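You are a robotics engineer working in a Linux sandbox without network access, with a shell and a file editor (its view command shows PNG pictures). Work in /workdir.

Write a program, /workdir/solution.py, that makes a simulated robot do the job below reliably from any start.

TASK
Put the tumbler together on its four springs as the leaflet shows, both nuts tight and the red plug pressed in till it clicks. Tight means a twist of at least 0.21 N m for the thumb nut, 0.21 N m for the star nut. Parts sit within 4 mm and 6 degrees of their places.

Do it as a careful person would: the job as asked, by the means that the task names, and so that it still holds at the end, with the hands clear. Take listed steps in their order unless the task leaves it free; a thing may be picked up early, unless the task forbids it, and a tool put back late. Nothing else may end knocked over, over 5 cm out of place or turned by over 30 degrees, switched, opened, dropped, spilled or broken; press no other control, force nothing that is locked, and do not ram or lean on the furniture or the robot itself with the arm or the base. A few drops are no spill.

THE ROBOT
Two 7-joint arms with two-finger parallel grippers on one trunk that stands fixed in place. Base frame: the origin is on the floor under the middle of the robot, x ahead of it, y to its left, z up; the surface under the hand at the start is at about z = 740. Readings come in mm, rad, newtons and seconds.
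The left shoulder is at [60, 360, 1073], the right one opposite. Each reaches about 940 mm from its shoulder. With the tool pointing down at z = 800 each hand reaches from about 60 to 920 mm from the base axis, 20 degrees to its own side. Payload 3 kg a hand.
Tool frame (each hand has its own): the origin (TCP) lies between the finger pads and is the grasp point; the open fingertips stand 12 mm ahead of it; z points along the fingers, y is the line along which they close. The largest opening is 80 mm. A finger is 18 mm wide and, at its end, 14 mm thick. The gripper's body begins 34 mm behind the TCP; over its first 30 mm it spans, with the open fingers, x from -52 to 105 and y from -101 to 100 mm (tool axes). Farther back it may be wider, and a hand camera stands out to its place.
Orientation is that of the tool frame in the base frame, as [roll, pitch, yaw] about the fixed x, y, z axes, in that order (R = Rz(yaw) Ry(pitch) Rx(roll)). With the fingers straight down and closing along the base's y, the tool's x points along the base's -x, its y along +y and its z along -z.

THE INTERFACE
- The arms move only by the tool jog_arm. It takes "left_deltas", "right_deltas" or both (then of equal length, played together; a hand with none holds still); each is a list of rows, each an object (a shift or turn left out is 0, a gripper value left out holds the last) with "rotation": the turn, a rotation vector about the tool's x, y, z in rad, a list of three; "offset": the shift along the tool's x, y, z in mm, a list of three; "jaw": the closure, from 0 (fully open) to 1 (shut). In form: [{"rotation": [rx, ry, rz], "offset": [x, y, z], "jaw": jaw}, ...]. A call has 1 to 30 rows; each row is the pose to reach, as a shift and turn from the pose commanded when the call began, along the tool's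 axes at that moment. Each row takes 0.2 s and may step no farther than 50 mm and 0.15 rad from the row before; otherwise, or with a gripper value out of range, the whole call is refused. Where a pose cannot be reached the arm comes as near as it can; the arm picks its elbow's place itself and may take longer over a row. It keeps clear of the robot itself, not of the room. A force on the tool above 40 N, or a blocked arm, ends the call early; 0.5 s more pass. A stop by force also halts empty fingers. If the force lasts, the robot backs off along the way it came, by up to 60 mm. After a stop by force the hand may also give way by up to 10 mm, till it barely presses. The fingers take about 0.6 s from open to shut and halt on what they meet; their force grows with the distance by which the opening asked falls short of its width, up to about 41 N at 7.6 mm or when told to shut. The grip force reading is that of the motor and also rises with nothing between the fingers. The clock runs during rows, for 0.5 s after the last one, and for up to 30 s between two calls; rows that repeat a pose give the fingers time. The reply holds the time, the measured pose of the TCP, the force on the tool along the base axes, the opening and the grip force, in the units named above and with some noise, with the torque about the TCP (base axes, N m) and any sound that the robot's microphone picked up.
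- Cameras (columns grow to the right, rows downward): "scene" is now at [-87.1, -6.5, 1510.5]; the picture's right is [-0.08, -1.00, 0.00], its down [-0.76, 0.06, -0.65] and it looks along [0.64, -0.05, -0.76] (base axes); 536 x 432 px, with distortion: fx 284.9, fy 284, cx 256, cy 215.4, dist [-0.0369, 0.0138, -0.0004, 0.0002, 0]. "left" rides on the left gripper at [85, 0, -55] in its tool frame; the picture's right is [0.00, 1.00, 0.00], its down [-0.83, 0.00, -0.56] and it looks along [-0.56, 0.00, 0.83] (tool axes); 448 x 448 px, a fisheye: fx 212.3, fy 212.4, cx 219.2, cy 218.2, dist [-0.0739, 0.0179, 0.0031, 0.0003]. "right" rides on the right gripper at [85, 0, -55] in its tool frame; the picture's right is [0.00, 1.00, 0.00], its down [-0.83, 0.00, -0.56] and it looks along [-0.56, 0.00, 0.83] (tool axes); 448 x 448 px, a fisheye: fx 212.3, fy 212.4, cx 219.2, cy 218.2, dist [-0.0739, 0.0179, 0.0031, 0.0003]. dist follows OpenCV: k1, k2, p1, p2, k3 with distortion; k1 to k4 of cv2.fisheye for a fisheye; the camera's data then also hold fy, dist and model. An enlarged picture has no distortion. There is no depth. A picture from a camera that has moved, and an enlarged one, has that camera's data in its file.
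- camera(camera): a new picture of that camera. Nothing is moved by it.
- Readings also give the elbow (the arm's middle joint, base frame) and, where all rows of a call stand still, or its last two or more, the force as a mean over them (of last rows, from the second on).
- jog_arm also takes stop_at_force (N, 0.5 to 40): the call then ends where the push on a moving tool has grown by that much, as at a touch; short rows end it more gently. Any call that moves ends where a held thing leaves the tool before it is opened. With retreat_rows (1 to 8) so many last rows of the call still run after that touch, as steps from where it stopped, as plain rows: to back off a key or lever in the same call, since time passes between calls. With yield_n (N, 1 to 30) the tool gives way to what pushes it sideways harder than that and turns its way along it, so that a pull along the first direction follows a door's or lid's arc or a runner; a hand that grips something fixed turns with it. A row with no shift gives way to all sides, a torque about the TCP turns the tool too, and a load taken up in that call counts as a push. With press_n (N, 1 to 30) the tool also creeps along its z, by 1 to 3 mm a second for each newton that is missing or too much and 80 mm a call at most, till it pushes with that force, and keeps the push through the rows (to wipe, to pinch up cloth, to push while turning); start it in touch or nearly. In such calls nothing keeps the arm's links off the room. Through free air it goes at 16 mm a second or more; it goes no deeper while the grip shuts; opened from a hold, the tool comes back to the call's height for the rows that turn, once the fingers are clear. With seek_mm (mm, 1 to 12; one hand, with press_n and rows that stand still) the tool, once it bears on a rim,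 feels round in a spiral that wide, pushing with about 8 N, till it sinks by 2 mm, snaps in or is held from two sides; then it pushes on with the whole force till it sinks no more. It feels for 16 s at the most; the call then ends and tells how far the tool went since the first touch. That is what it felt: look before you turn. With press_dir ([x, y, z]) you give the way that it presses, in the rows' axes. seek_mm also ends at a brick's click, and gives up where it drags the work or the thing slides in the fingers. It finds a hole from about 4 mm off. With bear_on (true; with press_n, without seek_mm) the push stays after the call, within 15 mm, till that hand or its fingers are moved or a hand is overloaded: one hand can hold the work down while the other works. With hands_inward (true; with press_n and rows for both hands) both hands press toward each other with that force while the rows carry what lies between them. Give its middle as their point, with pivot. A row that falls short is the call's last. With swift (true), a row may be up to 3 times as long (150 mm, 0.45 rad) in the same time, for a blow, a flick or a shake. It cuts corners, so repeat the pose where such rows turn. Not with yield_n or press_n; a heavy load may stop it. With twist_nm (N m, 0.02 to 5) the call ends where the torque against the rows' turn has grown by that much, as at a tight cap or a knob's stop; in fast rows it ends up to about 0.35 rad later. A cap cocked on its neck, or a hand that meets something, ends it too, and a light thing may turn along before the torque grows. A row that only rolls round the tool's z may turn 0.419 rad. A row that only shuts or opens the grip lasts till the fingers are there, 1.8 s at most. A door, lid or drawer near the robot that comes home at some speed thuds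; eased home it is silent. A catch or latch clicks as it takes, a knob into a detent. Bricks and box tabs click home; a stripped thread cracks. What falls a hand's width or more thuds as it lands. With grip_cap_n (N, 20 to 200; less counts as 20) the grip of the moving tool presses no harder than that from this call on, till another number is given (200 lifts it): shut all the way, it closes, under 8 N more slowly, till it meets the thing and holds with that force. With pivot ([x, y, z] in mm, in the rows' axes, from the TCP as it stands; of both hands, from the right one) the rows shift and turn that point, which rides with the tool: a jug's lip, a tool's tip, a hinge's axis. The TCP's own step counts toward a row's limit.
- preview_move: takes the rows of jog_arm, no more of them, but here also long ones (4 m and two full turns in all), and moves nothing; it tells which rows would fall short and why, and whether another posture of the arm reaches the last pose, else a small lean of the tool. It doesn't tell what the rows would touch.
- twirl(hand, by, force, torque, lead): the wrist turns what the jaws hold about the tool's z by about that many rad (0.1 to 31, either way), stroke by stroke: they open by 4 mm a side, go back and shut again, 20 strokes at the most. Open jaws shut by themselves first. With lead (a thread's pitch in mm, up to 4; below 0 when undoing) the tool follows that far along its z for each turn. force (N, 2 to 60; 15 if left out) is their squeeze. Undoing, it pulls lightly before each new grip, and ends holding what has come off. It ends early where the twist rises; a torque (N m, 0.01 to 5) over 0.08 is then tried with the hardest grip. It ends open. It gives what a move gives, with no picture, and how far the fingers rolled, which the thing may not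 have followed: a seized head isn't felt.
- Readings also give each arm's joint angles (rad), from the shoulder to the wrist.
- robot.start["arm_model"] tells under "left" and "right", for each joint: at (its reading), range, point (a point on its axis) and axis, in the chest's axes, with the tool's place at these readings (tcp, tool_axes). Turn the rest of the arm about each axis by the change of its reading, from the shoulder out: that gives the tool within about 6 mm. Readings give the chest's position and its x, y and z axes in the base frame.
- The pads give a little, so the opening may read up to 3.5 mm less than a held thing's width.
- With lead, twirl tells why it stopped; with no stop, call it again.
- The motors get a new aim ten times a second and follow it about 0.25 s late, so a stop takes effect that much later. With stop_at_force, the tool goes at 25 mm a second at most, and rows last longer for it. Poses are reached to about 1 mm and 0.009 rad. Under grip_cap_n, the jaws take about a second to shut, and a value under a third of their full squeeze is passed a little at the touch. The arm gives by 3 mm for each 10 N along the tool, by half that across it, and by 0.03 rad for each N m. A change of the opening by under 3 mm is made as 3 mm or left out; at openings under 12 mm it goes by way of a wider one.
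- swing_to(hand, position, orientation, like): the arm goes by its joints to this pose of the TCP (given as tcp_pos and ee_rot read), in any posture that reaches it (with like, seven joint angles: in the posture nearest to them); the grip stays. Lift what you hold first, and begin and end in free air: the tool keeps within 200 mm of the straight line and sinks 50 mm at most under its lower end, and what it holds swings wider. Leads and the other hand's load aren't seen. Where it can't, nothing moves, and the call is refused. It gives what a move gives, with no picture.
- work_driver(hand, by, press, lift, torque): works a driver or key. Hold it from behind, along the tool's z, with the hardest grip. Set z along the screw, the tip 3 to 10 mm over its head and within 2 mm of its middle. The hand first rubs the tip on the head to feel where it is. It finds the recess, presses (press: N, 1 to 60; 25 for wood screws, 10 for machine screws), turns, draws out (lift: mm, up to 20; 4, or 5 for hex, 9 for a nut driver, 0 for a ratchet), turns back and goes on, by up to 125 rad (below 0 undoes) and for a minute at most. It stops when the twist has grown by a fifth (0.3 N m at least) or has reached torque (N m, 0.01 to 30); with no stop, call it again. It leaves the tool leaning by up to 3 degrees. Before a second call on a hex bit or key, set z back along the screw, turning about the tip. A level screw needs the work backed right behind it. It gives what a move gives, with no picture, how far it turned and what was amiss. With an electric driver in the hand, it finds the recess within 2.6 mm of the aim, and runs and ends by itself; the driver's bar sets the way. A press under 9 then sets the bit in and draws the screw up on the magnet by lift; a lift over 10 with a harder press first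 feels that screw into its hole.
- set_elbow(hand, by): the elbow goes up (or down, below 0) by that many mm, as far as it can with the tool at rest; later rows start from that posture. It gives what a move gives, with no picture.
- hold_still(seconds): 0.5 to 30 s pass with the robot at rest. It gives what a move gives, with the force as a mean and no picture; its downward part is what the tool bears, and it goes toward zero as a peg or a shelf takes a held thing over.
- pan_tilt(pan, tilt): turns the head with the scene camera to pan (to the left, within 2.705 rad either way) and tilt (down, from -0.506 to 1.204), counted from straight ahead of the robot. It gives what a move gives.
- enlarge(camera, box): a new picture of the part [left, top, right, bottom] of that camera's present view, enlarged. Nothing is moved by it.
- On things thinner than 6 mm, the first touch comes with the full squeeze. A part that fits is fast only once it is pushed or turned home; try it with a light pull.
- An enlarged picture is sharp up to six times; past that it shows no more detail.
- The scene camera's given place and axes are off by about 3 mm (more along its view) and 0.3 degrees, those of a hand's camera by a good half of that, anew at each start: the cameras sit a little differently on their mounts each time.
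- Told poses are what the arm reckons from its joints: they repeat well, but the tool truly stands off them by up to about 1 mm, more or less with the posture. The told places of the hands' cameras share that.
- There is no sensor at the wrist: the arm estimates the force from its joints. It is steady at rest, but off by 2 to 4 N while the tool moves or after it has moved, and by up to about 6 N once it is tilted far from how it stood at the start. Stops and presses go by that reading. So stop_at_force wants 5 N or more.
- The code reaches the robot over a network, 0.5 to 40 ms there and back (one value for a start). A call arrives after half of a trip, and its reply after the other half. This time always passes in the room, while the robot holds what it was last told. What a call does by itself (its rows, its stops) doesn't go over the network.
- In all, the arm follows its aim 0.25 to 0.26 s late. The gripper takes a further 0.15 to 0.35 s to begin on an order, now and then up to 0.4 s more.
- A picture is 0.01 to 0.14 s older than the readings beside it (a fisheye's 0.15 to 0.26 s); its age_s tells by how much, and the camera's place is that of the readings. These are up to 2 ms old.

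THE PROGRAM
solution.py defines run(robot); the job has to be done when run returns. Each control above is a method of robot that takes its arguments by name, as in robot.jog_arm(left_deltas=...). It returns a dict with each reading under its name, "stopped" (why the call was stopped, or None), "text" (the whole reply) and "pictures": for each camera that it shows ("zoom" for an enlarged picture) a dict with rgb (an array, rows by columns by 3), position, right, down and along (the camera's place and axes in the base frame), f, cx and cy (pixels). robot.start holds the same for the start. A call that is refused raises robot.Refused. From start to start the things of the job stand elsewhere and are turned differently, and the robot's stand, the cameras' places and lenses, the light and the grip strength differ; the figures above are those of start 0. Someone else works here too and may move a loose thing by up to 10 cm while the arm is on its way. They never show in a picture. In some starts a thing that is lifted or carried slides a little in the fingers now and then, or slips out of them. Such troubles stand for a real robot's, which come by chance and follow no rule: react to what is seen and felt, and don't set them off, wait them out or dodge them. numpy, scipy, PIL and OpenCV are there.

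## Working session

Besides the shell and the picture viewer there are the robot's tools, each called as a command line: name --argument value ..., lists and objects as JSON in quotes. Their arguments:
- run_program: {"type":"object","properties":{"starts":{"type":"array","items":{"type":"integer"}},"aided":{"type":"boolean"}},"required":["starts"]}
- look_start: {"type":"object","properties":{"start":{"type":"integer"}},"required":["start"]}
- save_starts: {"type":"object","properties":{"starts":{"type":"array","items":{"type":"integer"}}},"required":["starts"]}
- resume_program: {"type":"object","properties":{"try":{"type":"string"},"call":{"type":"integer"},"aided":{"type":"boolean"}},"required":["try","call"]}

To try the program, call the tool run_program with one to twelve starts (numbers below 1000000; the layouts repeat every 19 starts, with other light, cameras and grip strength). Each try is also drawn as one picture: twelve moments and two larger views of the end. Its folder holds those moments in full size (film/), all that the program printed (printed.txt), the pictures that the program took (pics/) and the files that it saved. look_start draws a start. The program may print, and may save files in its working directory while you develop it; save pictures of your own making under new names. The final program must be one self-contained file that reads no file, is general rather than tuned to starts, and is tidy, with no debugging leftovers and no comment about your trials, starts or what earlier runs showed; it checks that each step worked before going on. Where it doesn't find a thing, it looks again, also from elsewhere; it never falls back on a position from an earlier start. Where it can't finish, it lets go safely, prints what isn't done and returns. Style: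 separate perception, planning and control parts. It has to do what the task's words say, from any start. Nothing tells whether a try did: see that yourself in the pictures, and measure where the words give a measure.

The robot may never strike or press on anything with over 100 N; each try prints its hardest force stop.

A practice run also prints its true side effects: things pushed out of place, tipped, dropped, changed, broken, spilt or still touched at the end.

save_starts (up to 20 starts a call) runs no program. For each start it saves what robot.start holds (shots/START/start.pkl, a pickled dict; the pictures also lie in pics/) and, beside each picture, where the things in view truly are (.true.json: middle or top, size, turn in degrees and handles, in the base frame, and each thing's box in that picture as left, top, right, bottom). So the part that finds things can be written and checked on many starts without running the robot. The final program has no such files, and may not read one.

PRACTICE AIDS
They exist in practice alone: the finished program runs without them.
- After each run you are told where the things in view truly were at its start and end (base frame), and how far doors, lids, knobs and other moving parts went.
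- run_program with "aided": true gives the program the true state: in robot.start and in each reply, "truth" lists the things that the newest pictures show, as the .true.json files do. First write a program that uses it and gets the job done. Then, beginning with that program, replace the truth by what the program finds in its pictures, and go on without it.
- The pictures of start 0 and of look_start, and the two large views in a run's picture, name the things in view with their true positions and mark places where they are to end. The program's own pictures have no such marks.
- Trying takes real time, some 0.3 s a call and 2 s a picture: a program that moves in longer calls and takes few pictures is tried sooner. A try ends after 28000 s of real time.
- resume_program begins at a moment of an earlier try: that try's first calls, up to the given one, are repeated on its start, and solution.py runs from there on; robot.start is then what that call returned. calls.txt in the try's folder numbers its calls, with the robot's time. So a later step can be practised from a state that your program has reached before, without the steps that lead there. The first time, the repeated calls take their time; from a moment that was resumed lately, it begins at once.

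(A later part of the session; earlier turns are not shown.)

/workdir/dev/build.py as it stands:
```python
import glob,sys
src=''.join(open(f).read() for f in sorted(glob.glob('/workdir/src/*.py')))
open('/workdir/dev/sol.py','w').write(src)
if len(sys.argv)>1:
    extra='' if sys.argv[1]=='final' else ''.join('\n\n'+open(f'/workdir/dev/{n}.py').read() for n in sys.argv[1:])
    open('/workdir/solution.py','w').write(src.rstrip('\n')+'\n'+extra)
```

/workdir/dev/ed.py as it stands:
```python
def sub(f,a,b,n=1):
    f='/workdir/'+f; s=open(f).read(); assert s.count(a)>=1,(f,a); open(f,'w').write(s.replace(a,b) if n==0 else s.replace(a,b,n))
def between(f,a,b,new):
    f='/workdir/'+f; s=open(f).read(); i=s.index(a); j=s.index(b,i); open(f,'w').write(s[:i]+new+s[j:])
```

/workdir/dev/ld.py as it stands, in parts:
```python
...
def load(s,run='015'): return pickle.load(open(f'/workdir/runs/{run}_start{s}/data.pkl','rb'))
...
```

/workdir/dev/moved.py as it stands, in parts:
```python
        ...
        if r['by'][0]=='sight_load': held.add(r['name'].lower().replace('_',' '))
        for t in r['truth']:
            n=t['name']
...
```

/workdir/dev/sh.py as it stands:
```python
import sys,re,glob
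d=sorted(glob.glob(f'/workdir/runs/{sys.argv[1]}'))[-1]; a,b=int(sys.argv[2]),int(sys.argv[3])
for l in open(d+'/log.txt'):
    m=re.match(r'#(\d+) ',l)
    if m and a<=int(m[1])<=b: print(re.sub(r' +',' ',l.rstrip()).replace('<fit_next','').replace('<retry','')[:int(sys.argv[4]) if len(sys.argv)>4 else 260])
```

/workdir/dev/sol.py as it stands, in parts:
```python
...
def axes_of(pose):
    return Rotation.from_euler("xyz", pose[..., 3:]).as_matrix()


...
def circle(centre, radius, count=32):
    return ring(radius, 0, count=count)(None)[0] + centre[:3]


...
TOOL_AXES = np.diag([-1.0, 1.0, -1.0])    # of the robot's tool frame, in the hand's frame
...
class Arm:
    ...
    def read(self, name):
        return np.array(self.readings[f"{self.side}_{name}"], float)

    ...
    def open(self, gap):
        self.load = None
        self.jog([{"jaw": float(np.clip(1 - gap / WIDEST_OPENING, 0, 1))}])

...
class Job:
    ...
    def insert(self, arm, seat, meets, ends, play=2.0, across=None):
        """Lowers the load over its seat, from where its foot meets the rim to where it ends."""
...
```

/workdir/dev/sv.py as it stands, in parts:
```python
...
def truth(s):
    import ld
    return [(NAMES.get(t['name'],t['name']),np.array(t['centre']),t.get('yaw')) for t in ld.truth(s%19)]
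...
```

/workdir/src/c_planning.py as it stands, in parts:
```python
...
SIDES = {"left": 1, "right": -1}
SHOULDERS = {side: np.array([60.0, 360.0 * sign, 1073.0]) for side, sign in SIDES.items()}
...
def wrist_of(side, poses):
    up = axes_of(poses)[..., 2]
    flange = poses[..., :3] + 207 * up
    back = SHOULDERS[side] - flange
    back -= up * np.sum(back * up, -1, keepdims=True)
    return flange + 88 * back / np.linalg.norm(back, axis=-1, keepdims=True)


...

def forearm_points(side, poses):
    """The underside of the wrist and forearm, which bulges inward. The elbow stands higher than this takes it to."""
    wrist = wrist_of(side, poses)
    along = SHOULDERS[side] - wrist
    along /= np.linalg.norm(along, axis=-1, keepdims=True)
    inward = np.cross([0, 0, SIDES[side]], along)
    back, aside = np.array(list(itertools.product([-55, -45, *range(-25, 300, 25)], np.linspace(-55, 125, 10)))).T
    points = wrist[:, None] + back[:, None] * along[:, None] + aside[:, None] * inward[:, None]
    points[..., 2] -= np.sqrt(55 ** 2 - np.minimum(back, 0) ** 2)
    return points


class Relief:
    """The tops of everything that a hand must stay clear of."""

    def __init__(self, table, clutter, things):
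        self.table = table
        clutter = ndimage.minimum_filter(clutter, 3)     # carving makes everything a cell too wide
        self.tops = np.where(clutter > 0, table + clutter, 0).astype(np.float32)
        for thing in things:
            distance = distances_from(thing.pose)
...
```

```bash
cd /workdir; sed -i "s/for t in r\['truth'\]/for t in [t for t in r['truth'] if 'hook' not in t['name']]/" dev/moved.py; cat dev/moved.py dev/sv.py; python dev/sh.py 024_start41 268 281 330 | grep -v FIT; python - <<'E'
import pickle,numpy as np
np.set_printoptions(precision=3,suppress=True,linewidth=200)
s=pickle.load(open('/workdir/shots/54/start.pkl','rb'))
print(s['arm_model']['right'])
E
head -3 runs/029_start54/calls.txt; sed -n 562,563p runs/029_start54/calls.txt | cut -c1-300
```

```text
# when did things move on the table, by the truth in the fit records
import sys,glob,pickle,numpy as np
for d in sorted(glob.glob('/workdir/runs/'+sys.argv[1])):
    try: R=pickle.load(open(d+'/dbg.pkl','rb'))['recs']
    except Exception: continue
    last={}; out=[]; held=set()
    for r in R:
        if r['by'][0]=='sight_load': held.add(r['name'].lower().replace('_',' '))
        for t in [t for t in r['truth'] if 'hook' not in t['name']]:
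            n=t['name']
            if n=='spring' or 'pendant' in n or n in('leaflet',): continue
            c=np.array(t['centre'])
            if n in last and n not in held and np.linalg.norm(c-last[n][0])>2.5: out.append(f"{n} {last[n][0]}@{last[n][1]} -> {c}@{r['n']}")
            last[n]=(c,r['n'])
    print(d[-7:],*out,sep='\n   ')
# offline access to surveys saved by the debug layer
import sys,glob,pickle,json,time
sys.path.insert(0,'/workdir/dev')
from sol import *
import sol
np.set_printoptions(precision=2, suppress=True, linewidth=220)
NAMES = {'tumbler base': 'base', 'coil spring': 'spring', 'shaker plate': 'plate', 'tumbler bowl': 'bowl', 'tumbler lid': 'lid', 'filler plug': 'plug'}
def rundir(s): return sorted(glob.glob(f'/workdir/runs/*_start{s}'))[-1]
def dbg(s,d=None): return pickle.load(open((d or rundir(s))+'/dbg.pkl','rb'))
def views(S): return [View(p,h,Mount(o,a)) for p,h,o,a in S['views']]
def truth(s):
    import ld
    return [(NAMES.get(t['name'],t['name']),np.array(t['centre']),t.get('yaw')) for t in ld.truth(s%19)]
def check(s,found):
    T=truth(s); out=[]; worst=0
    used=set()
    for n,p in found:
        c=[(apart(p,c),i) for i,(m,c,_) in enumerate(T) if m==n]
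        d,i=min(c)
        if d>10: out.append(f'FALSE {n} {p[:2].round()}')
        else: used.add(i); worst=max(worst,d)
    out+=[f'MISS {n} {c[:2]}' for i,(n,c,_) in enumerate(T) if i not in used]
    return round(worst,1),out
STARTS=[19,20]+list(range(22,38))
#268 . open<pick<shift l t=438 [770.1, 65.4, 828.9] [-3.14 0. 0.18] q7 -2.601 F [0.5, -1.2, 1.0] Tz 0.05 gap 31.4
#269 . send<pick<shift l t=438 [770.2, 65.6, 868.5] [-3.14 0. 0.18] q7 -2.597 F [-0.6, -0.7, 0.2] Tz 0.13 gap 31.4
#270 . send<pick<shift l t=440 [854.2, 78.4, 870.2] [ 3.13 -0.56 0.09] q7 -2.515 F [0.2, -1.4, 1.4] Tz 0.14 gap 31.4
#273 . lower<pick<shift l t=446 [854.4, 78.6, 783.6] [ 3.13 -0.56 0.09] q7 -2.464 F [-0.5, -0.5, 1.0] Tz 0.21 gap 31.4
#274 . settle<pick<shift l t=446 [852.9, 76.3, 783.6] [ 3.13 -0.56 0.09] q7 -2.459 F [1.3, 0.3, 0.1] Tz 0.01 gap 31.4
#275 . settle<pick<shift l t=448 [854.6, 78.5, 773.9] [ 3.13 -0.56 0.09] q7 -2.459 F [0.1, -0.7, 0.6] Tz 0.16 gap 31.4
#276 . lower<pick<shift l t=448 [854.7, 78.2, 770.4] [ 3.13 -0.56 0.09] q7 -2.457 F [1.1, 0.3, 1.4] Tz 0.13 gap 31.4 the left forearm leant on something, up to 4 N
#277 . squeeze<pick<shift l t=450 [855.1, 77.8, 772.4] [ 3.13 -0.56 0.09] q7 -2.449 F [0.0, -0.3, 1.6] Tz 0.06 gap 19.1 the left forearm leant on something, up to 11 N
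#280 . pick<shift<fetch l t=452 [854.6, 78.5, 793.8] [ 3.14 -0.56 0.09] q7 -2.456 F [1.4, 0.9, 0.0] Tz 0.06 gap 19.1 the left forearm leant on something, up to 9 N
#280 >> put_aside left real 583
#281 . send<put_aside<shift l t=454 [854.2, 78.5, 900.1] [ 3.14 -0.56 0.09] q7 -2.513 F [0.4, -1.9, 1.3] Tz 0.13 gap 19.1
{'at': [0.03211, -0.25325, -0.01047, 2.25043, -0.00349, 1.14371, 0.02217], 'range': [[-2.86234, 2.86234], [-1.72788, 1.72788], [-2.86234, 2.86234], [0.10472, 3.03687], [-2.86234, 2.86234], [-0.57596, 3.12414], [-3.64774, 2.07694]], 'point': [[60.0, -360.0, 0.0], [60.0, -360.0, 0.0], [-19.1, -362.5, 305.9], [60.7, -360.8, 326.6], [444.4, -352.1, 242.9], [444.4, -352.1, 242.9], [532.4, -350.1, 136.0]], 'axis': [[0.0, 0.0, 1.0], [-0.0322, 0.9995, 0.0], [-0.2504, -0.0081, 0.9681], [-0.0221, 0.9998, 0.0026], [0.9102, 0.0212, -0.4136], [-0.0235, 0.9997, -0.0006], [0.0008, -0.0005, -1.0]], 'slides': [False, False, False, False, False, False, False], 'tcp': [532.5, -350.2, 36.0], 'tool_axes': [[-1.0, -0.0013, -0.0008], [-0.0013, 1.0, -0.0005], [0.0008, -0.0005, -1.0]]}
1 1.2 s jog_arm
2 2.0 s jog_arm
3 2.7 s jog_arm
562 808.1 s jog_arm
563 809.3 s jog_arm
```

```bash
cd /workdir; cat > /tmp/k1.py <<'E'
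import sys; sys.path.insert(0,'/workdir/dev')
from sv import *
from scipy.spatial.transform import Rotation as R
S=pickle.load(open('/workdir/shots/54/start.pkl','rb'))
def fk(side,q):
    m=S['arm_model'][side]; P=np.array(m['point']+[m['tcp']],float); A=np.array(m['axis'],float); T=np.array(m['tool_axes']).T.copy()
    for j in range(7):
        r=R.from_rotvec(A[j]/np.linalg.norm(A[j])*(q[j]-m['at'][j])).as_matrix(); c=P[j].copy()
        P[j+1:]=(P[j+1:]-c)@r.T+c; A[j+1:]=A[j+1:]@r.T; T=r@T
    return P+[0,0,1073],A,T
def solve(side,pos,rot,known):
    Rm=R.from_euler('xyz',rot).as_matrix()
    def e(q):
        P,A,T=fk(side,q); return np.r_[P[-1]-pos,200*R.from_matrix(T.T@Rm).as_rotvec(),[30*(q[k]-v) for k,v in known.items()]]
    r=optimize.least_squares(e,[0,.8,0,1.2,0,1.2,known[6]]); return r.x,r.cost
if __name__=='__main__':
  for side,pos,rot,known,obs in (('right',[757.0,-92.7,819.8],[-3.04,-0.29,-0.44],{0:-.06,1:.93,2:.54,6:-1.77},[594,-102,933]),
        ('right',[759.7,-90.2,822.6],[-3.03,-0.3,-0.45],{0:-.05,1:.93,2:.53,6:-1.76},[594,-102,933]),
        ('left',[855.1,77.8,772.4],[3.13,-.56,.09],{6:-2.449,2:0},None),('left',[855.1,77.8,772.4],[3.13,-.56,.09],{6:-2.449,2:.5},None),('left',[855.1,77.8,772.4],[3.13,-.56,.09],{6:-2.449,2:-.5},None)):
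    q,c=solve(side,pos,rot,known); P,A,T=fk(side,q); print(side,q,c,'\n elbow',P[3],'wrist',P[4],'flange',P[6],'ax5',A[4],'ax6',A[5],'tool z',T[:,2])
    if obs is None: obs=[t[1] for t in truth(41) if t[0]=='plate'][0]+[0,0,56]; print(obs)
    d=np.array(obs)-P[4]; print(' obstacle along',d@-A[4],'ax6',d@A[5],'down',d@np.cross(A[4],A[5]))
  print(truth(41))
E
python /tmp/k1.py; python -c "
import pickle
s=pickle.load(open('/workdir/shots/54/start.pkl','rb'))
print(s['arm_model']['left'])"; grep -E "^#2[0-9][0-9] (STATE|base)" runs/024_start41/log.txt | cut -c1-400
```

```text
right [-0.06  0.93  0.54  1.52 -0.93  0.66 -1.77] 0.0047291350550974975 
 elbow [ 358.05 -335.66 1204.34] wrist [ 645.44 -158.22 1003.76] flange [726.93 -89.81 915.14] ax5 [ 0.58  0.48 -0.66] ax6 [-0.77  0.58 -0.26] tool z [ 0.3  -0.03 -0.95]
 obstacle along -43.457934484443356 ax6 90.78365875175301 down -26.136577731010885
right [-0.05  0.93  0.53  1.51 -0.93  0.65 -1.76] 0.00434902766109538 
 elbow [ 357.68 -333.18 1204.68] wrist [ 646.14 -156.36 1005.09] flange [728.42 -87.51 917.55] ax5 [ 0.59  0.47 -0.66] ax6 [-0.77  0.58 -0.27] tool z [ 0.31 -0.03 -0.95]
 obstacle along -42.59865388707795 ax6 91.0524229746631 down -27.671233892498506
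left [ 0.4   1.23 -0.09  1.05 -0.4   0.38 -2.33] 10.932195342453237 
 elbow [ 362.34  239.87 1101.93] wrist [690.19 130.25 915.6 ] flange [802.96  74.71 857.45] ax5 [-0.73  0.22  0.65] ax6 [0.56 0.74 0.37] tool z [ 0.53  0.03 -0.85]
[802. 195. 852.]
 obstacle along 108.34867536443436 ax6 86.63208422978886 down 38.672190448175165
left [ 0.12  1.29  0.41  0.97 -1.06  0.56 -2.11] 62.642433676012445 
 elbow [ 378.72  289.91 1086.47] wrist [705.5  143.6  925.14] flange [804.99  74.61 857.87] ax5 [-0.71  0.41  0.58] ax6 [0.69 0.57 0.44] tool z [ 0.52  0.03 -0.85]
[802. 195. 852.]
 obstacle along 89.01843247261365 ax6 63.900506081190166 down 72.77187907557374
left [ 0.59  1.27 -0.38  1.07  0.09  0.36 -2.57] 14.330746846197188 
 elbow [ 345.85  203.5  1094.7 ] wrist [678.43 110.76 907.58] flange [801.79  73.38 856.9 ] ax5 [-0.76  0.13  0.64] ax6 [0.38 0.88 0.29] tool z [ 0.53  0.04 -0.85]
[802. 195. 852.]
 obstacle along 118.88224241965425 ax6 105.47524848152953 down 14.123642099413921
[('base', array([690.,  25., 776.]), -90.0), ('spring', array([554.,  99., 755.]), -77.0), ('spring', array([ 842., -135.,  755.]), 112.0), ('spring', array([ 765., -336.,  755.]), -118.0), ('spring', array([854.,  78., 755.]), -30.0), ('plate', array([802., 195., 796.]), -86.0), ('bowl', array([602., 237., 770.]), -171.0), ('clamp washer', array([788., -87., 744.]), 164.0), ('lid', array([ 638., -151.,  751.]), -81.0), ('rubber washer', array([ 834., -182.,  744.]), 152.0), ('thumb nut', array([837.,  25., 747.]), 168.0), ('star nut', array([ 765., -214.,  749.]), -149.0), ('plug', array([449., -81., 749.]), -44.0)]
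{'at': [0.5606, -0.28903, 0.13963, 2.34852, 0.04485, 1.08036, 0.67422], 'range': [[-2.86234, 2.86234], [-1.72788, 1.72788], [-2.86234, 2.86234], [0.10472, 3.03687], [-2.86234, 2.86234], [-0.57596, 3.12414], [-3.64774, 2.07694]], 'point': [[60.0, 360.0, 0.0], [60.0, 360.0, 0.0], [-16.3, 407.9, 302.9], [44.0, 356.5, 326.2], [336.8, 118.3, 217.8], [336.8, 118.3, 217.8], [405.5, 63.4, 110.8]], 'axis': [[0.0, 0.0, -1.0], [0.5316, 0.847, 0.0], [0.2413, -0.1515, -0.9585], [0.6394, 0.7678, 0.0396], [-0.6895, 0.5498, 0.4715], [0.6235, 0.7818, 0.0], [0.0004, -0.0004, 1.0]], 'slides': [False, False, False, False, False, False, False], 'tcp': [405.5, 63.5, 10.8], 'tool_axes': [[-1.0, -0.001, 0.0004], [-0.001, 1.0, 0.0004], [-0.0004, 0.0004, -1.0]]}
#261 STATE base:[690.0, 25.0, 776.0]/-90/0 spring:[720.0, -5.0, 815.0]/-117/0 spring:[660.0, 54.0, 815.0]/89/0 spring:[720.0, 55.0, 815.0]/-23/0
```

View /workdir/runs/029_start54/film.png

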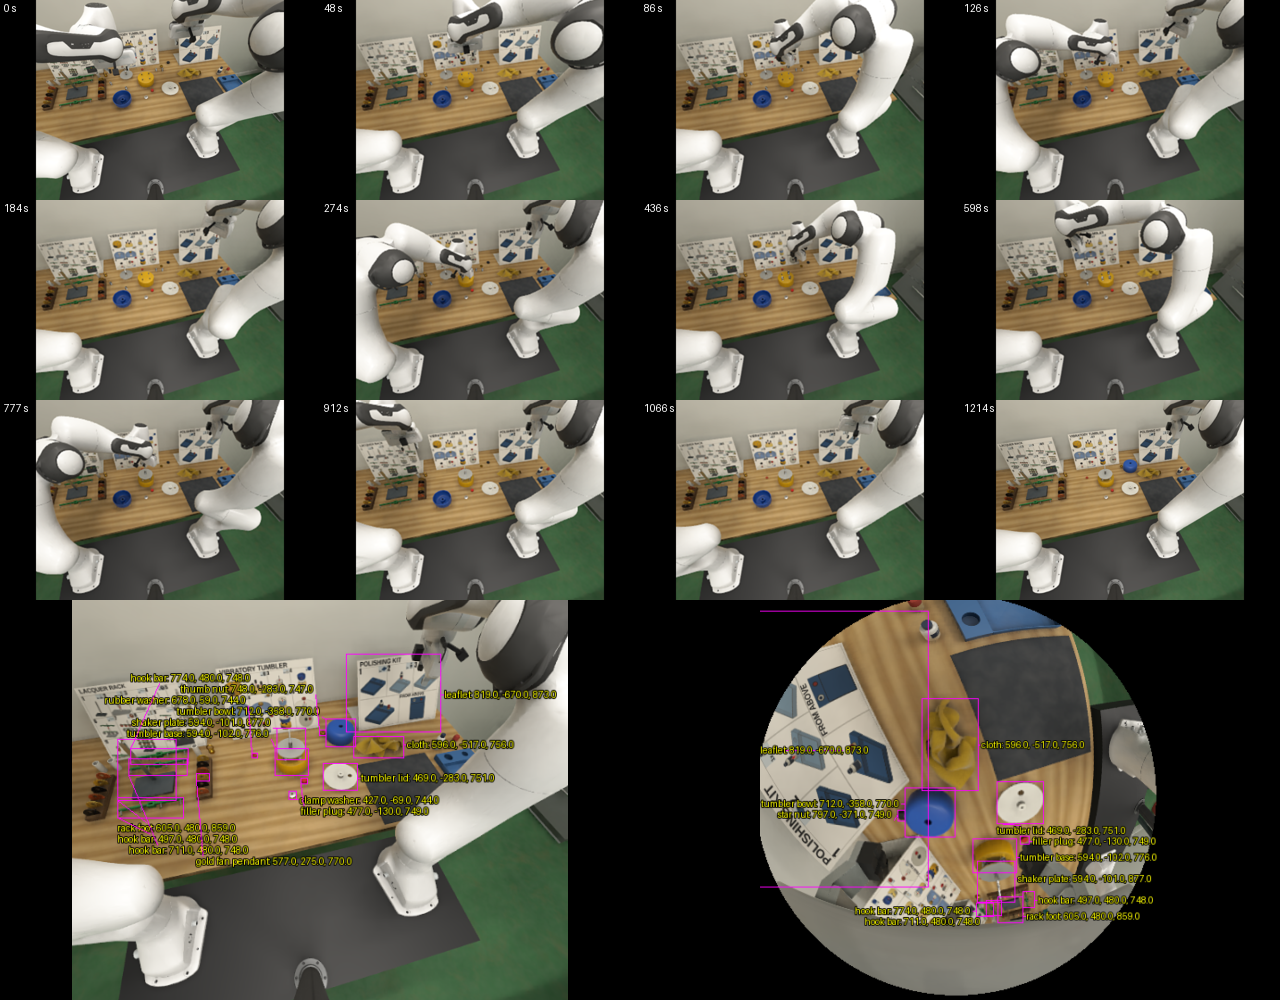

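```bash
cd /workdir; python dev/sh.py 029_start54 722 731 210 | cut -c1-210; echo; python dev/sh.py 029_start49 386 391 200;python dev/sh.py 029_start49 488 493 200; echo; python dev/sh.py 029_start52 290 295 200; echo; python dev/sh.py 029_start57 263 268 200; grep -B6 "SLIP" runs/021_start38/log.txt | sed 's/  */ /g'| cut -c1-200 | grep -v FIT; for s in 49 52 54 57; do grep -c ">> pick" runs/029_start$s/log.txt; done
```

```text
#722 . settle<pick<fetch l t=1086 [364.6, 123.7, 804.2] [ 3.13 -0.01 1.39] q [ 0.04 0.22 0.51 -0.72] F [1.1, -1.4, -2.1] Tz 0.12 gap 24.8 hardest press of base, trunk or arm so far: 45 N
#723 . settle<pick<fetch l t=1086 [362.9, 121.6, 814.9] [ 3.13 -0.01 1.39] q [-0. 0.17 0.58 -0.77] F [1.9, -1.5, -2.9] Tz -0.02 gap 24.8 hardest press of base, trunk or arm so far: 45 N
#724 . settle<pick<fetch l t=1087 [364.7, 122.6, 804.9] [ 3.13 -0.01 1.39] q [ 0.04 0.21 0.52 -0.72] F [1.3, -1.3, -0.4] Tz -0.06 gap 24.8 hardest press of base, trunk or arm so far: 45 N
#725 . lower<pick<fetch l t=1088 [364.8, 123.1, 800.9] [ 3.13 -0.01 1.39] q [ 0.05 0.23 0.49 -0.69] F [1.1, -1.6, -0.6] Tz -0.03 gap 24.8 hardest press of base, trunk or arm so far: 45 N
#726 . squeeze<pick<fetch l t=1090 [364.7, 122.9, 801.0] [ 3.13 -0.01 1.39] q [ 0.05 0.23 0.5 -0.7 ] F [1.3, -1.6, 0.1] Tz -0.04 gap 2.3 hardest press of base, trunk or arm so far: 45 N
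#728 FIT BOWL sight_load<pick<fetch [ -0.85 65.86 -60.54 -0.01 0.01 1.75] d [-0.92 0. 0.12 0. 0. 0. ] s=0.55 err [0.27 0.41 1.03] yaw 0/-67 tilt 0 inhand [ -0.6 65.93 -31.57]
#729 . pick<fetch l t=1091 [364.2, 123.0, 825.9] [ 3.14 -0.01 1.39] q [-0.06 0.13 0.66 -0.87] F [1.4, -1.0, -3.5] Tz -0.23 gap 2.3 hardest press of base, trunk or arm so far: 45 N
#730 . send<look_down_on<aim_at l t=1094 [362.6, 122.1, 1007.4] [ 3.14 -0.01 1.39] q [ 0.04 -0.51 0.64 -1.36] F [-0.4, -1.3, -4.6] Tz -0.3 gap 2.3 hardest press of base, trunk or arm so far: 45 N
#731 . send<look_down_on<aim_at l t=1097 [578.1, -183.0, 1007.3] [ 3.14 -0.01 1.39] q [ 0.41 0.83 0.65 -0.73] F [0.5, -0.5, -4.5] Tz -0.22 gap 2.1 hardest press of base, trunk or arm so far: 45 N
#731 MISHAP fit_next the bowl slipped out of the fingers
#731 >> survey real 1931

#386 . lower<pick<fetch l t=696 [825.5, 199.1, 839.9] [-3.14 0. -1.57] q [ 0.58 1.2 -0.72 1.52] F [0.8, -0.8, 3.1] Tz 0.07 gap 26.5
#387 . squeeze<pick<fetch l t=697 [825.6, 199.0, 840.0] [-3.14 0. -1.57] q [ 0.58 1.2 -0.72 1.52] F [1.6, -0.9, 3.2] Tz 0.08 gap 5.4
#389 FIT PLATE sight_load<pick<fetch [ 0.5 0.16 -100.25 -0. 0. -1.57] d [ 0.36 0. -0.75 0. -0. 0. ] s=0.68 err [-0.37 -0.3 -0.25] yaw -0/-90 tilt 0 inhand [ 0.91 -0.24 -44. ]
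#390 . pick<fetch l t=699 [825.2, 199.3, 864.3] [-3.14 0. -1.57] q [ 0.58 1.16 -0.73 1.53] F [-0.5, 0.7, -1.5] Tz 0.06 gap 5.4
#391 . send<find_plate_pegs<fit_plate l t=701 [825.5, 199.4, 1013.0] [-3.14 0. -1.57] q [ 0.52 1.03 -0.74 1.59] F [0.0, 0.5, 0.2] Tz 0.07 gap 0.0 heard: thud | stopped in row 6 (left hand): the held t
#391 SLIP send<find_plate_pegs<fit_plate [825.5, 199.4, 1013.0]
#391 MISHAP fit_next the plate slipped out of the fingers
#391 >> survey real 1277
#488 . lower<pick<fetch l t=864 [570.1, 274.6, 803.9] [3.14 0. 0.96] q [-0.33 0.46 0.45 -1.7 ] F [-0.7, -0.8, 1.5] Tz 0.13 gap 24.5
#489 . squeeze<pick<fetch l t=865 [570.2, 274.5, 803.9] [3.14 0. 0.96] q [-0.33 0.46 0.45 -1.7 ] F [-0.5, -1.3, 1.6] Tz 0.12 gap 3.7
#491 FIT BOWL sight_load<pick<fetch [ -2.38 66.24 -63.65 0. 0. 2.18] d [-2.4 0. -0.08 0. 0. 0. ] s=0.55 err [ 0.87 -0.8 0.41] yaw -0/-164 tilt 0 inhand [ -2.53 65.21 -34.06]
#492 . pick<fetch l t=867 [569.7, 274.5, 828.9] [3.14 0. 0.96] q [-0.37 0.4 0.5 -1.74] F [-1.0, -0.5, -0.5] Tz -0.21 gap 3.7
#493 . send<look_down_on<aim_at l t=868 [569.9, 274.5, 953.9] [3.14 0. 0.96] q [-0.48 0.09 0.65 -1.97] F [0.3, -1.9, -2.4] Tz 0.02 gap 0.0 stopped in row 6 (left hand): the held thing left the tool; t
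#493 SLIP send<look_down_on<aim_at [569.9, 274.5, 953.9]
#493 MISHAP fit_next the bowl slipped out of the fingers
#493 >> survey real 1565

#290 . lower<pick<fetch l t=456 [704.5, 167.7, 839.1] [3.14 0. 1.92] q [ 0.41 0.68 -0.13 -1. ] F [0.8, 0.3, 0.3] Tz -0.04 gap 25.8
#291 . squeeze<pick<fetch l t=458 [704.7, 167.7, 839.1] [-3.14 0. 1.92] q [ 0.41 0.68 -0.13 -1. ] F [1.4, 0.3, 0.1] Tz -0.05 gap 5.3
#293 FIT PLATE sight_load<pick<fetch [ -0.68 0.16 -98.98 0. 0. 1.22] d [ 0.56 0. -0.18 0. 0. 0. ] s=0.65 err [0.79 1.08 0.12] yaw -0/-110 tilt 0 inhand [ 0.32 -0.79 -43.1 ]
#294 . pick<fetch l t=459 [704.2, 168.3, 862.8] [-3.14 0. 1.92] q [ 0.41 0.63 -0.13 -1. ] F [1.9, 0.4, -4.3] Tz -0.03 gap 5.3
#295 . send<find_plate_pegs<fit_plate l t=462 [704.6, 168.7, 1078.8] [3.14 0. 1.92] q [ 0.43 0.39 -0.18 -0.97] F [1.8, 1.4, -0.6] Tz -0.11 gap 0.0 heard: thud | stopped in row 9 (left hand): the held 
#295 SLIP send<find_plate_pegs<fit_plate [704.6, 168.7, 1078.8]
#295 MISHAP fit_next the plate slipped out of the fingers
#295 >> survey real 895

#263 . lower<pick<fetch r t=458 [640.8, -325.8, 769.8] [-3.14 0.01 -2.7 ] q [ 0.06 0.61 0. -0.38] F [1.1, 2.6, 1.5] Tz 0.09 gap 31.5
#264 . squeeze<pick<fetch r t=460 [640.8, -325.7, 769.8] [-3.14 0.01 -2.71] q [ 0.06 0.61 0. -0.38] F [1.4, 2.3, 1.0] Tz 0.23 gap 18.2
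#266 FIT SPRING sight_load<pick<fetch [ 1.61 0.02 -32.01 -0. 0.04 -0.43] d [ 1.85 0. -2.81 0. 0.03 0. ] s=0.45 err [ 2.94 1.06 -1.95] yaw 0/-132 tilt 0 inhand [ -0.96 0.07 -14.79]
#267 . pick<fetch r t=462 [640.6, -325.8, 794.9] [-3.14 0.01 -2.71] q [ 0.06 0.55 0. -0.38] F [0.9, 1.8, -2.2] Tz 0.03 gap 18.2
#268 . send<look_down_on<aim_at r t=463 [639.9, -326.3, 876.2] [ 3.14 0. -2.71] q [ 0.05 0.38 0.01 -0.37] F [-0.4, 0.7, -1.2] Tz 0.01 gap 12.2 stopped in row 4 (right hand): the held thing left the to
#268 SLIP send<look_down_on<aim_at [639.9, -326.3, 876.2]
#268 MISHAP fit_next the spring slipped out of the fingers
#268 >> survey real 899
19
19
11
11
```

```bash
cd /workdir; cat dev/ed.py; cat /tmp/t9.py; for f in runs/029*/log.txt runs/024*/log.txt; do awk '/>> insert/{if(n)printf "%d",n; n=0} /lower<insert/{n++} END{print n}' $f; done; grep -h "swing\|straighten" runs/029*/log.txt | wc -l
```

```text
def sub(f,a,b,n=1):
    f='/workdir/'+f; s=open(f).read(); assert s.count(a)>=1,(f,a); open(f,'w').write(s.replace(a,b) if n==0 else s.replace(a,b,n))
def between(f,a,b,new):
    f='/workdir/'+f; s=open(f).read(); i=s.index(a); j=s.index(b,i); open(f,'w').write(s[:i]+new+s[j:])
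import sys; sys.path.insert(0,'/workdir/dev')
from sv import *
PARTS={p.name:p for p in [s.part for s in STEPS]}
def world(S,done=0):
    w=World(S['table']); w.base=S['base'].copy(); w.clutter=S['clutter']; w.loose=[Thing(PARTS[n],p.copy()) for n,p in S['loose']]; w.done=done; return w
if __name__=='__main__':
    D=dbg(40,'/workdir/runs/024_start40'); w=world(D['surveys'][1])
    for t in w.loose:
        print(t.part.name,t.pose[:2],[ (round(g.cost,1),g.side) for g in [plan_grasp(w.relief(t,st),t,ways_for(t.part),{'left':0,'right':0}) for st in (0,1,2,3,TURN_OF[t.part])]])
    H=w.relief().tops; im=cv2.applyColorMap(np.clip((H-740)*1.0,0,255).astype(np.uint8),cv2.COLORMAP_TURBO); im[H==0]=255
    cv2.imwrite('/tmp/m.png',cv2.resize(im[::-1,::-1][:300,130:530],None,fx=2.5,fy=2.5,interpolation=0))
111112121111
111112121121
111112121121
111112121121
111112121121
111112111243226181
111112121121
1112611
1111121
111112121111
111
111112121121
11
111
111112121121
111
111112121121
111112121221
111112121521
111112111121
49
```

```bash
cd /workdir; cp -r src /tmp/src_029; python - <<'E'
import sys; sys.path.insert(0,'dev')
from ed import *
between('src/c_planning.py','def forearm_points','class Relief','''def unit(vectors):
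    return vectors / np.linalg.norm(vectors, axis=-1, keepdims=True)


def without(vectors, direction):
    return vectors - direction * np.sum(vectors * direction, -1, keepdims=True)


def forearm_shell():
    """The wrist and forearm, as points toward the elbow, along the sixth axis and square to both."""
    along, across = np.array(list(itertools.product([-55, -48, -34, *range(-17, 260, 17)],
                                                    [-55, -48, -34, *range(-17, 110, 17), 115, 125]))).T
    depths = 55 ** 2 - np.minimum(along, 0) ** 2 - (across - np.clip(across, 0, 70)) ** 2
    return np.c_[along, across, np.sqrt(np.maximum(depths, 0))][depths > -1200]


FOREARM = forearm_shell()


def forearm_points(side, poses, swivel=0.0):
    """The forearm's underside, with the elbow swung by swivel from the top of its circle."""
    up = axes_of(poses)[..., 2]
    wrist = wrist_of(side, poses)
    for _ in range(2):
        home, length = unit(SHOULDERS[side] - wrist), np.linalg.norm(SHOULDERS[side] - wrist, axis=-1, keepdims=True)
        rise = unit(without(np.array([0.0, 0, 1]), home))
        slope = np.arccos(np.minimum((393 ** 2 + length ** 2 - 327 ** 2) / (2 * 393 * length), 1)) + 0.21
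        along = home * np.cos(slope) + (rise * np.cos(swivel) + np.cross(home, rise) * np.sin(swivel)) * np.sin(slope)
        back = unit(without(along, up))
        back *= np.sign(np.sum(back * home, -1, keepdims=True))
        wrist = poses[:, :3] + 207 * up + 88 * back
    across = SIDES[side] * np.cross(up, back)
    down = unit(np.cross(along, across))
    return wrist[:, None] + FOREARM @ np.stack([along, across, down * -np.sign(down[:, 2:])], 1)


def swivel_of(side, pose, elbow):
    home = unit(SHOULDERS[side] - wrist_of(side, pose))
    rise, out = unit(without(np.array([0.0, 0, 1]), home)), elbow - SHOULDERS[side]
    return float(np.arctan2(out @ np.cross(home, rise), out @ rise))


''')
sub('src/c_planning.py','''    back = SHOULDERS[side] - flange
    back -= up * np.sum(back * up, -1, keepdims=True)
    return flange + 88 * back / np.linalg.norm(back, axis=-1, keepdims=True)''','''    return flange + 88 * unit(without(SHOULDERS[side] - flange, up))''')
E
python dev/build.py; cat > /tmp/k2.py <<'E'
exec(open('/tmp/k1.py').read().split("if __name__")[0])
for side,pos,rot,known,obs in (('right',[757.0,-92.7,819.8],[-3.04,-0.29,-0.44],{0:-.06,1:.93,2:.54,6:-1.77},[594,-102,933]),('left',[855.1,77.8,772.4],[3.13,-.56,.09],{6:-2.449},[802,195,852])):
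    q,c=solve(side,pos,rot,known); P,A,T=fk(side,q)
    pose=np.r_[pos,R.from_matrix(T@TOOL_AXES).as_euler('xyz')]
    sw=swivel_of(side,pose,P[3]); print(q,c,'swivel',sw,'wrist',P[4],'ax',A[4],A[5])
    for s in (sw,-.6,-.3,0,.3,.6):
        F=forearm_points(side,pose[None],s)[0]
        near=np.hypot(*(F[:,:2]-obs[:2]).T)<12
        i=np.argmin(np.abs(FOREARM[:,:2]).sum(1))
        print(round(s,2),'clearance',(F[near,2].min()-obs[2]) if near.any() else None, F[i], 'dist',np.linalg.norm(F-obs,axis=1).min().round(1))
print(len(FOREARM))
E
python /tmp/k2.py
```

```text
[-0.06  0.93  0.54  1.52 -0.93  0.66 -1.77] 0.0047291350550974975 swivel -0.5102570982674148 wrist [ 645.44 -158.22 1003.76] ax [ 0.58  0.48 -0.66] [-0.77  0.58 -0.26]
-0.51 clearance 2.388541829061296 [ 632.12 -192.18  962.58] dist 10.9
-0.6 clearance 3.7298054020701557 [ 636.61 -192.79  961.86] dist 12.1
-0.3 clearance -3.4096754607478488 [ 619.31 -187.37  963.54] dist 11.6
0 clearance -2.4165856922813873 [ 595.41 -166.37  961.43] dist 8.5
0.3 clearance 3.403477686109113 [ 576.94 -125.92  954.52] dist 10.5
0.6 clearance 6.236608242485886 [577.01 -93.89 947.62] dist 10.6
[ 0.5   1.24 -0.24  1.07 -0.15  0.36 -2.45] 1.6882289551089313e-25 swivel -0.2027370760445472 wrist [683.63 121.28 911.25] ax [-0.74  0.17  0.65] [0.47 0.82 0.33]
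-0.2 clearance None [659.21 154.18 874.52] dist 88.8
-0.6 clearance None [644.06 112.18 860.39] dist 107.1
-0.3 clearance None [653.02 143.74 870.75] dist 93.1
0 clearance None [672.31 168.77 880.02] dist 84.6
0.3 clearance None [686.39 176.86 882.41] dist 82.7
0.6 clearance None [696.13 178.68 882.22] dist 80.7
252
```

```bash
cd /workdir; sed -i 's/    across = SIDES\[side\] \* np.cross(up, back)/    across = np.cross(back, up)/' src/c_planning.py; python dev/build.py; python /tmp/k2.py | tail -8; python - <<'E'
from PIL import Image
import glob
f=sorted(glob.glob('/workdir/runs/029_start58/film/*'))
print(f[:14])
ims=[Image.open(x) for x in (f[0],f[3],'/workdir/start0/pics/000_scene.png')]
W=Image.new('RGB',(sum(i.width for i in ims),max(i.height for i in ims)))
x=0
for i in ims: W.paste(i,(x,0)); x+=i.width
W.save('/tmp/a.png')
E
```

```text
[ 0.5   1.24 -0.24  1.07 -0.15  0.36 -2.45] 1.6882289551089313e-25 swivel -0.2027370760445472 wrist [683.63 121.28 911.25] ax [-0.74  0.17  0.65] [0.47 0.82 0.33]
-0.2 clearance None [659.21 154.18 874.52] dist 64.8
-0.6 clearance None [644.06 112.18 860.39] dist 71.9
-0.3 clearance None [653.02 143.74 870.75] dist 64.1
0 clearance 70.32904679624801 [672.31 168.77 880.02] dist 62.8
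0.3 clearance 85.34171227784088 [686.39 176.86 882.41] dist 61.6
0.6 clearance 105.49040117055608 [696.13 178.68 882.22] dist 62.4
252
['/workdir/runs/029_start58/film/00_0s.png', '/workdir/runs/029_start58/film/01_51s.png', '/workdir/runs/029_start58/film/02_90s.png', '/workdir/runs/029_start58/film/03_132s.png', '/workdir/runs/029_start58/film/04_184s.png', '/workdir/runs/029_start58/film/05_288s.png', '/workdir/runs/029_start58/film/06_412s.png', '/workdir/runs/029_start58/film/07_566s.png', '/workdir/runs/029_start58/film/08_830s.png', '/workdir/runs/029_start58/film/09_970s.png', '/workdir/runs/029_start58/film/10_1158s.png', '/workdir/runs/029_start58/film/11_1347s.png']
```

View /tmp/a.png

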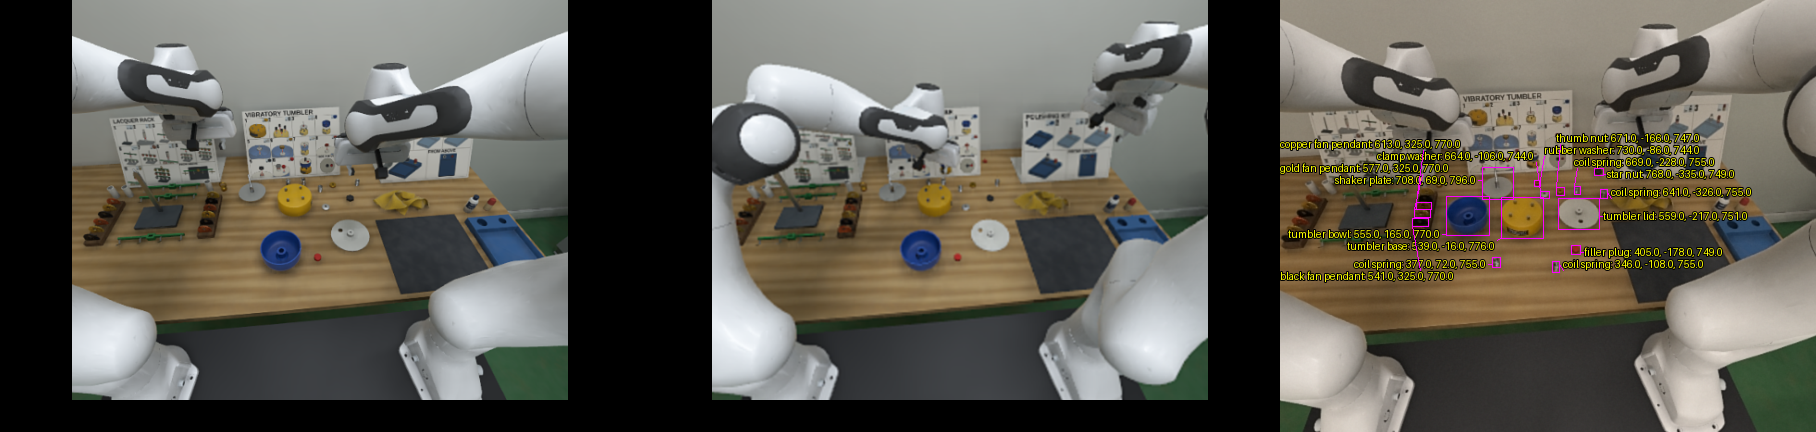

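```bash
cd /workdir; sed -i 's/    across = np.cross(back, up)/    across = SIDES[side] * np.cross(up, back)/' src/c_planning.py; python dev/build.py; sed -i 's/\[802,195,852\]/[660,54,830.5]/' /tmp/k2.py; python /tmp/k2.py | tail -8
```

```text
[ 0.5   1.24 -0.24  1.07 -0.15  0.36 -2.45] 1.6882289551089313e-25 swivel -0.2027370760445472 wrist [683.63 121.28 911.25] ax [-0.74  0.17  0.65] [0.47 0.82 0.33]
-0.2 clearance 6.140121348897992 [659.21 154.18 874.52] dist 11.3
-0.6 clearance 9.97731780377535 [644.06 112.18 860.39] dist 12.1
-0.3 clearance 2.73789036279868 [653.02 143.74 870.75] dist 11.8
0 clearance 15.37458803592392 [672.31 168.77 880.02] dist 17.8
0.3 clearance 14.495340771608426 [686.39 176.86 882.41] dist 18.5
0.6 clearance 18.89336011928458 [696.13 178.68 882.22] dist 22.4
252
```

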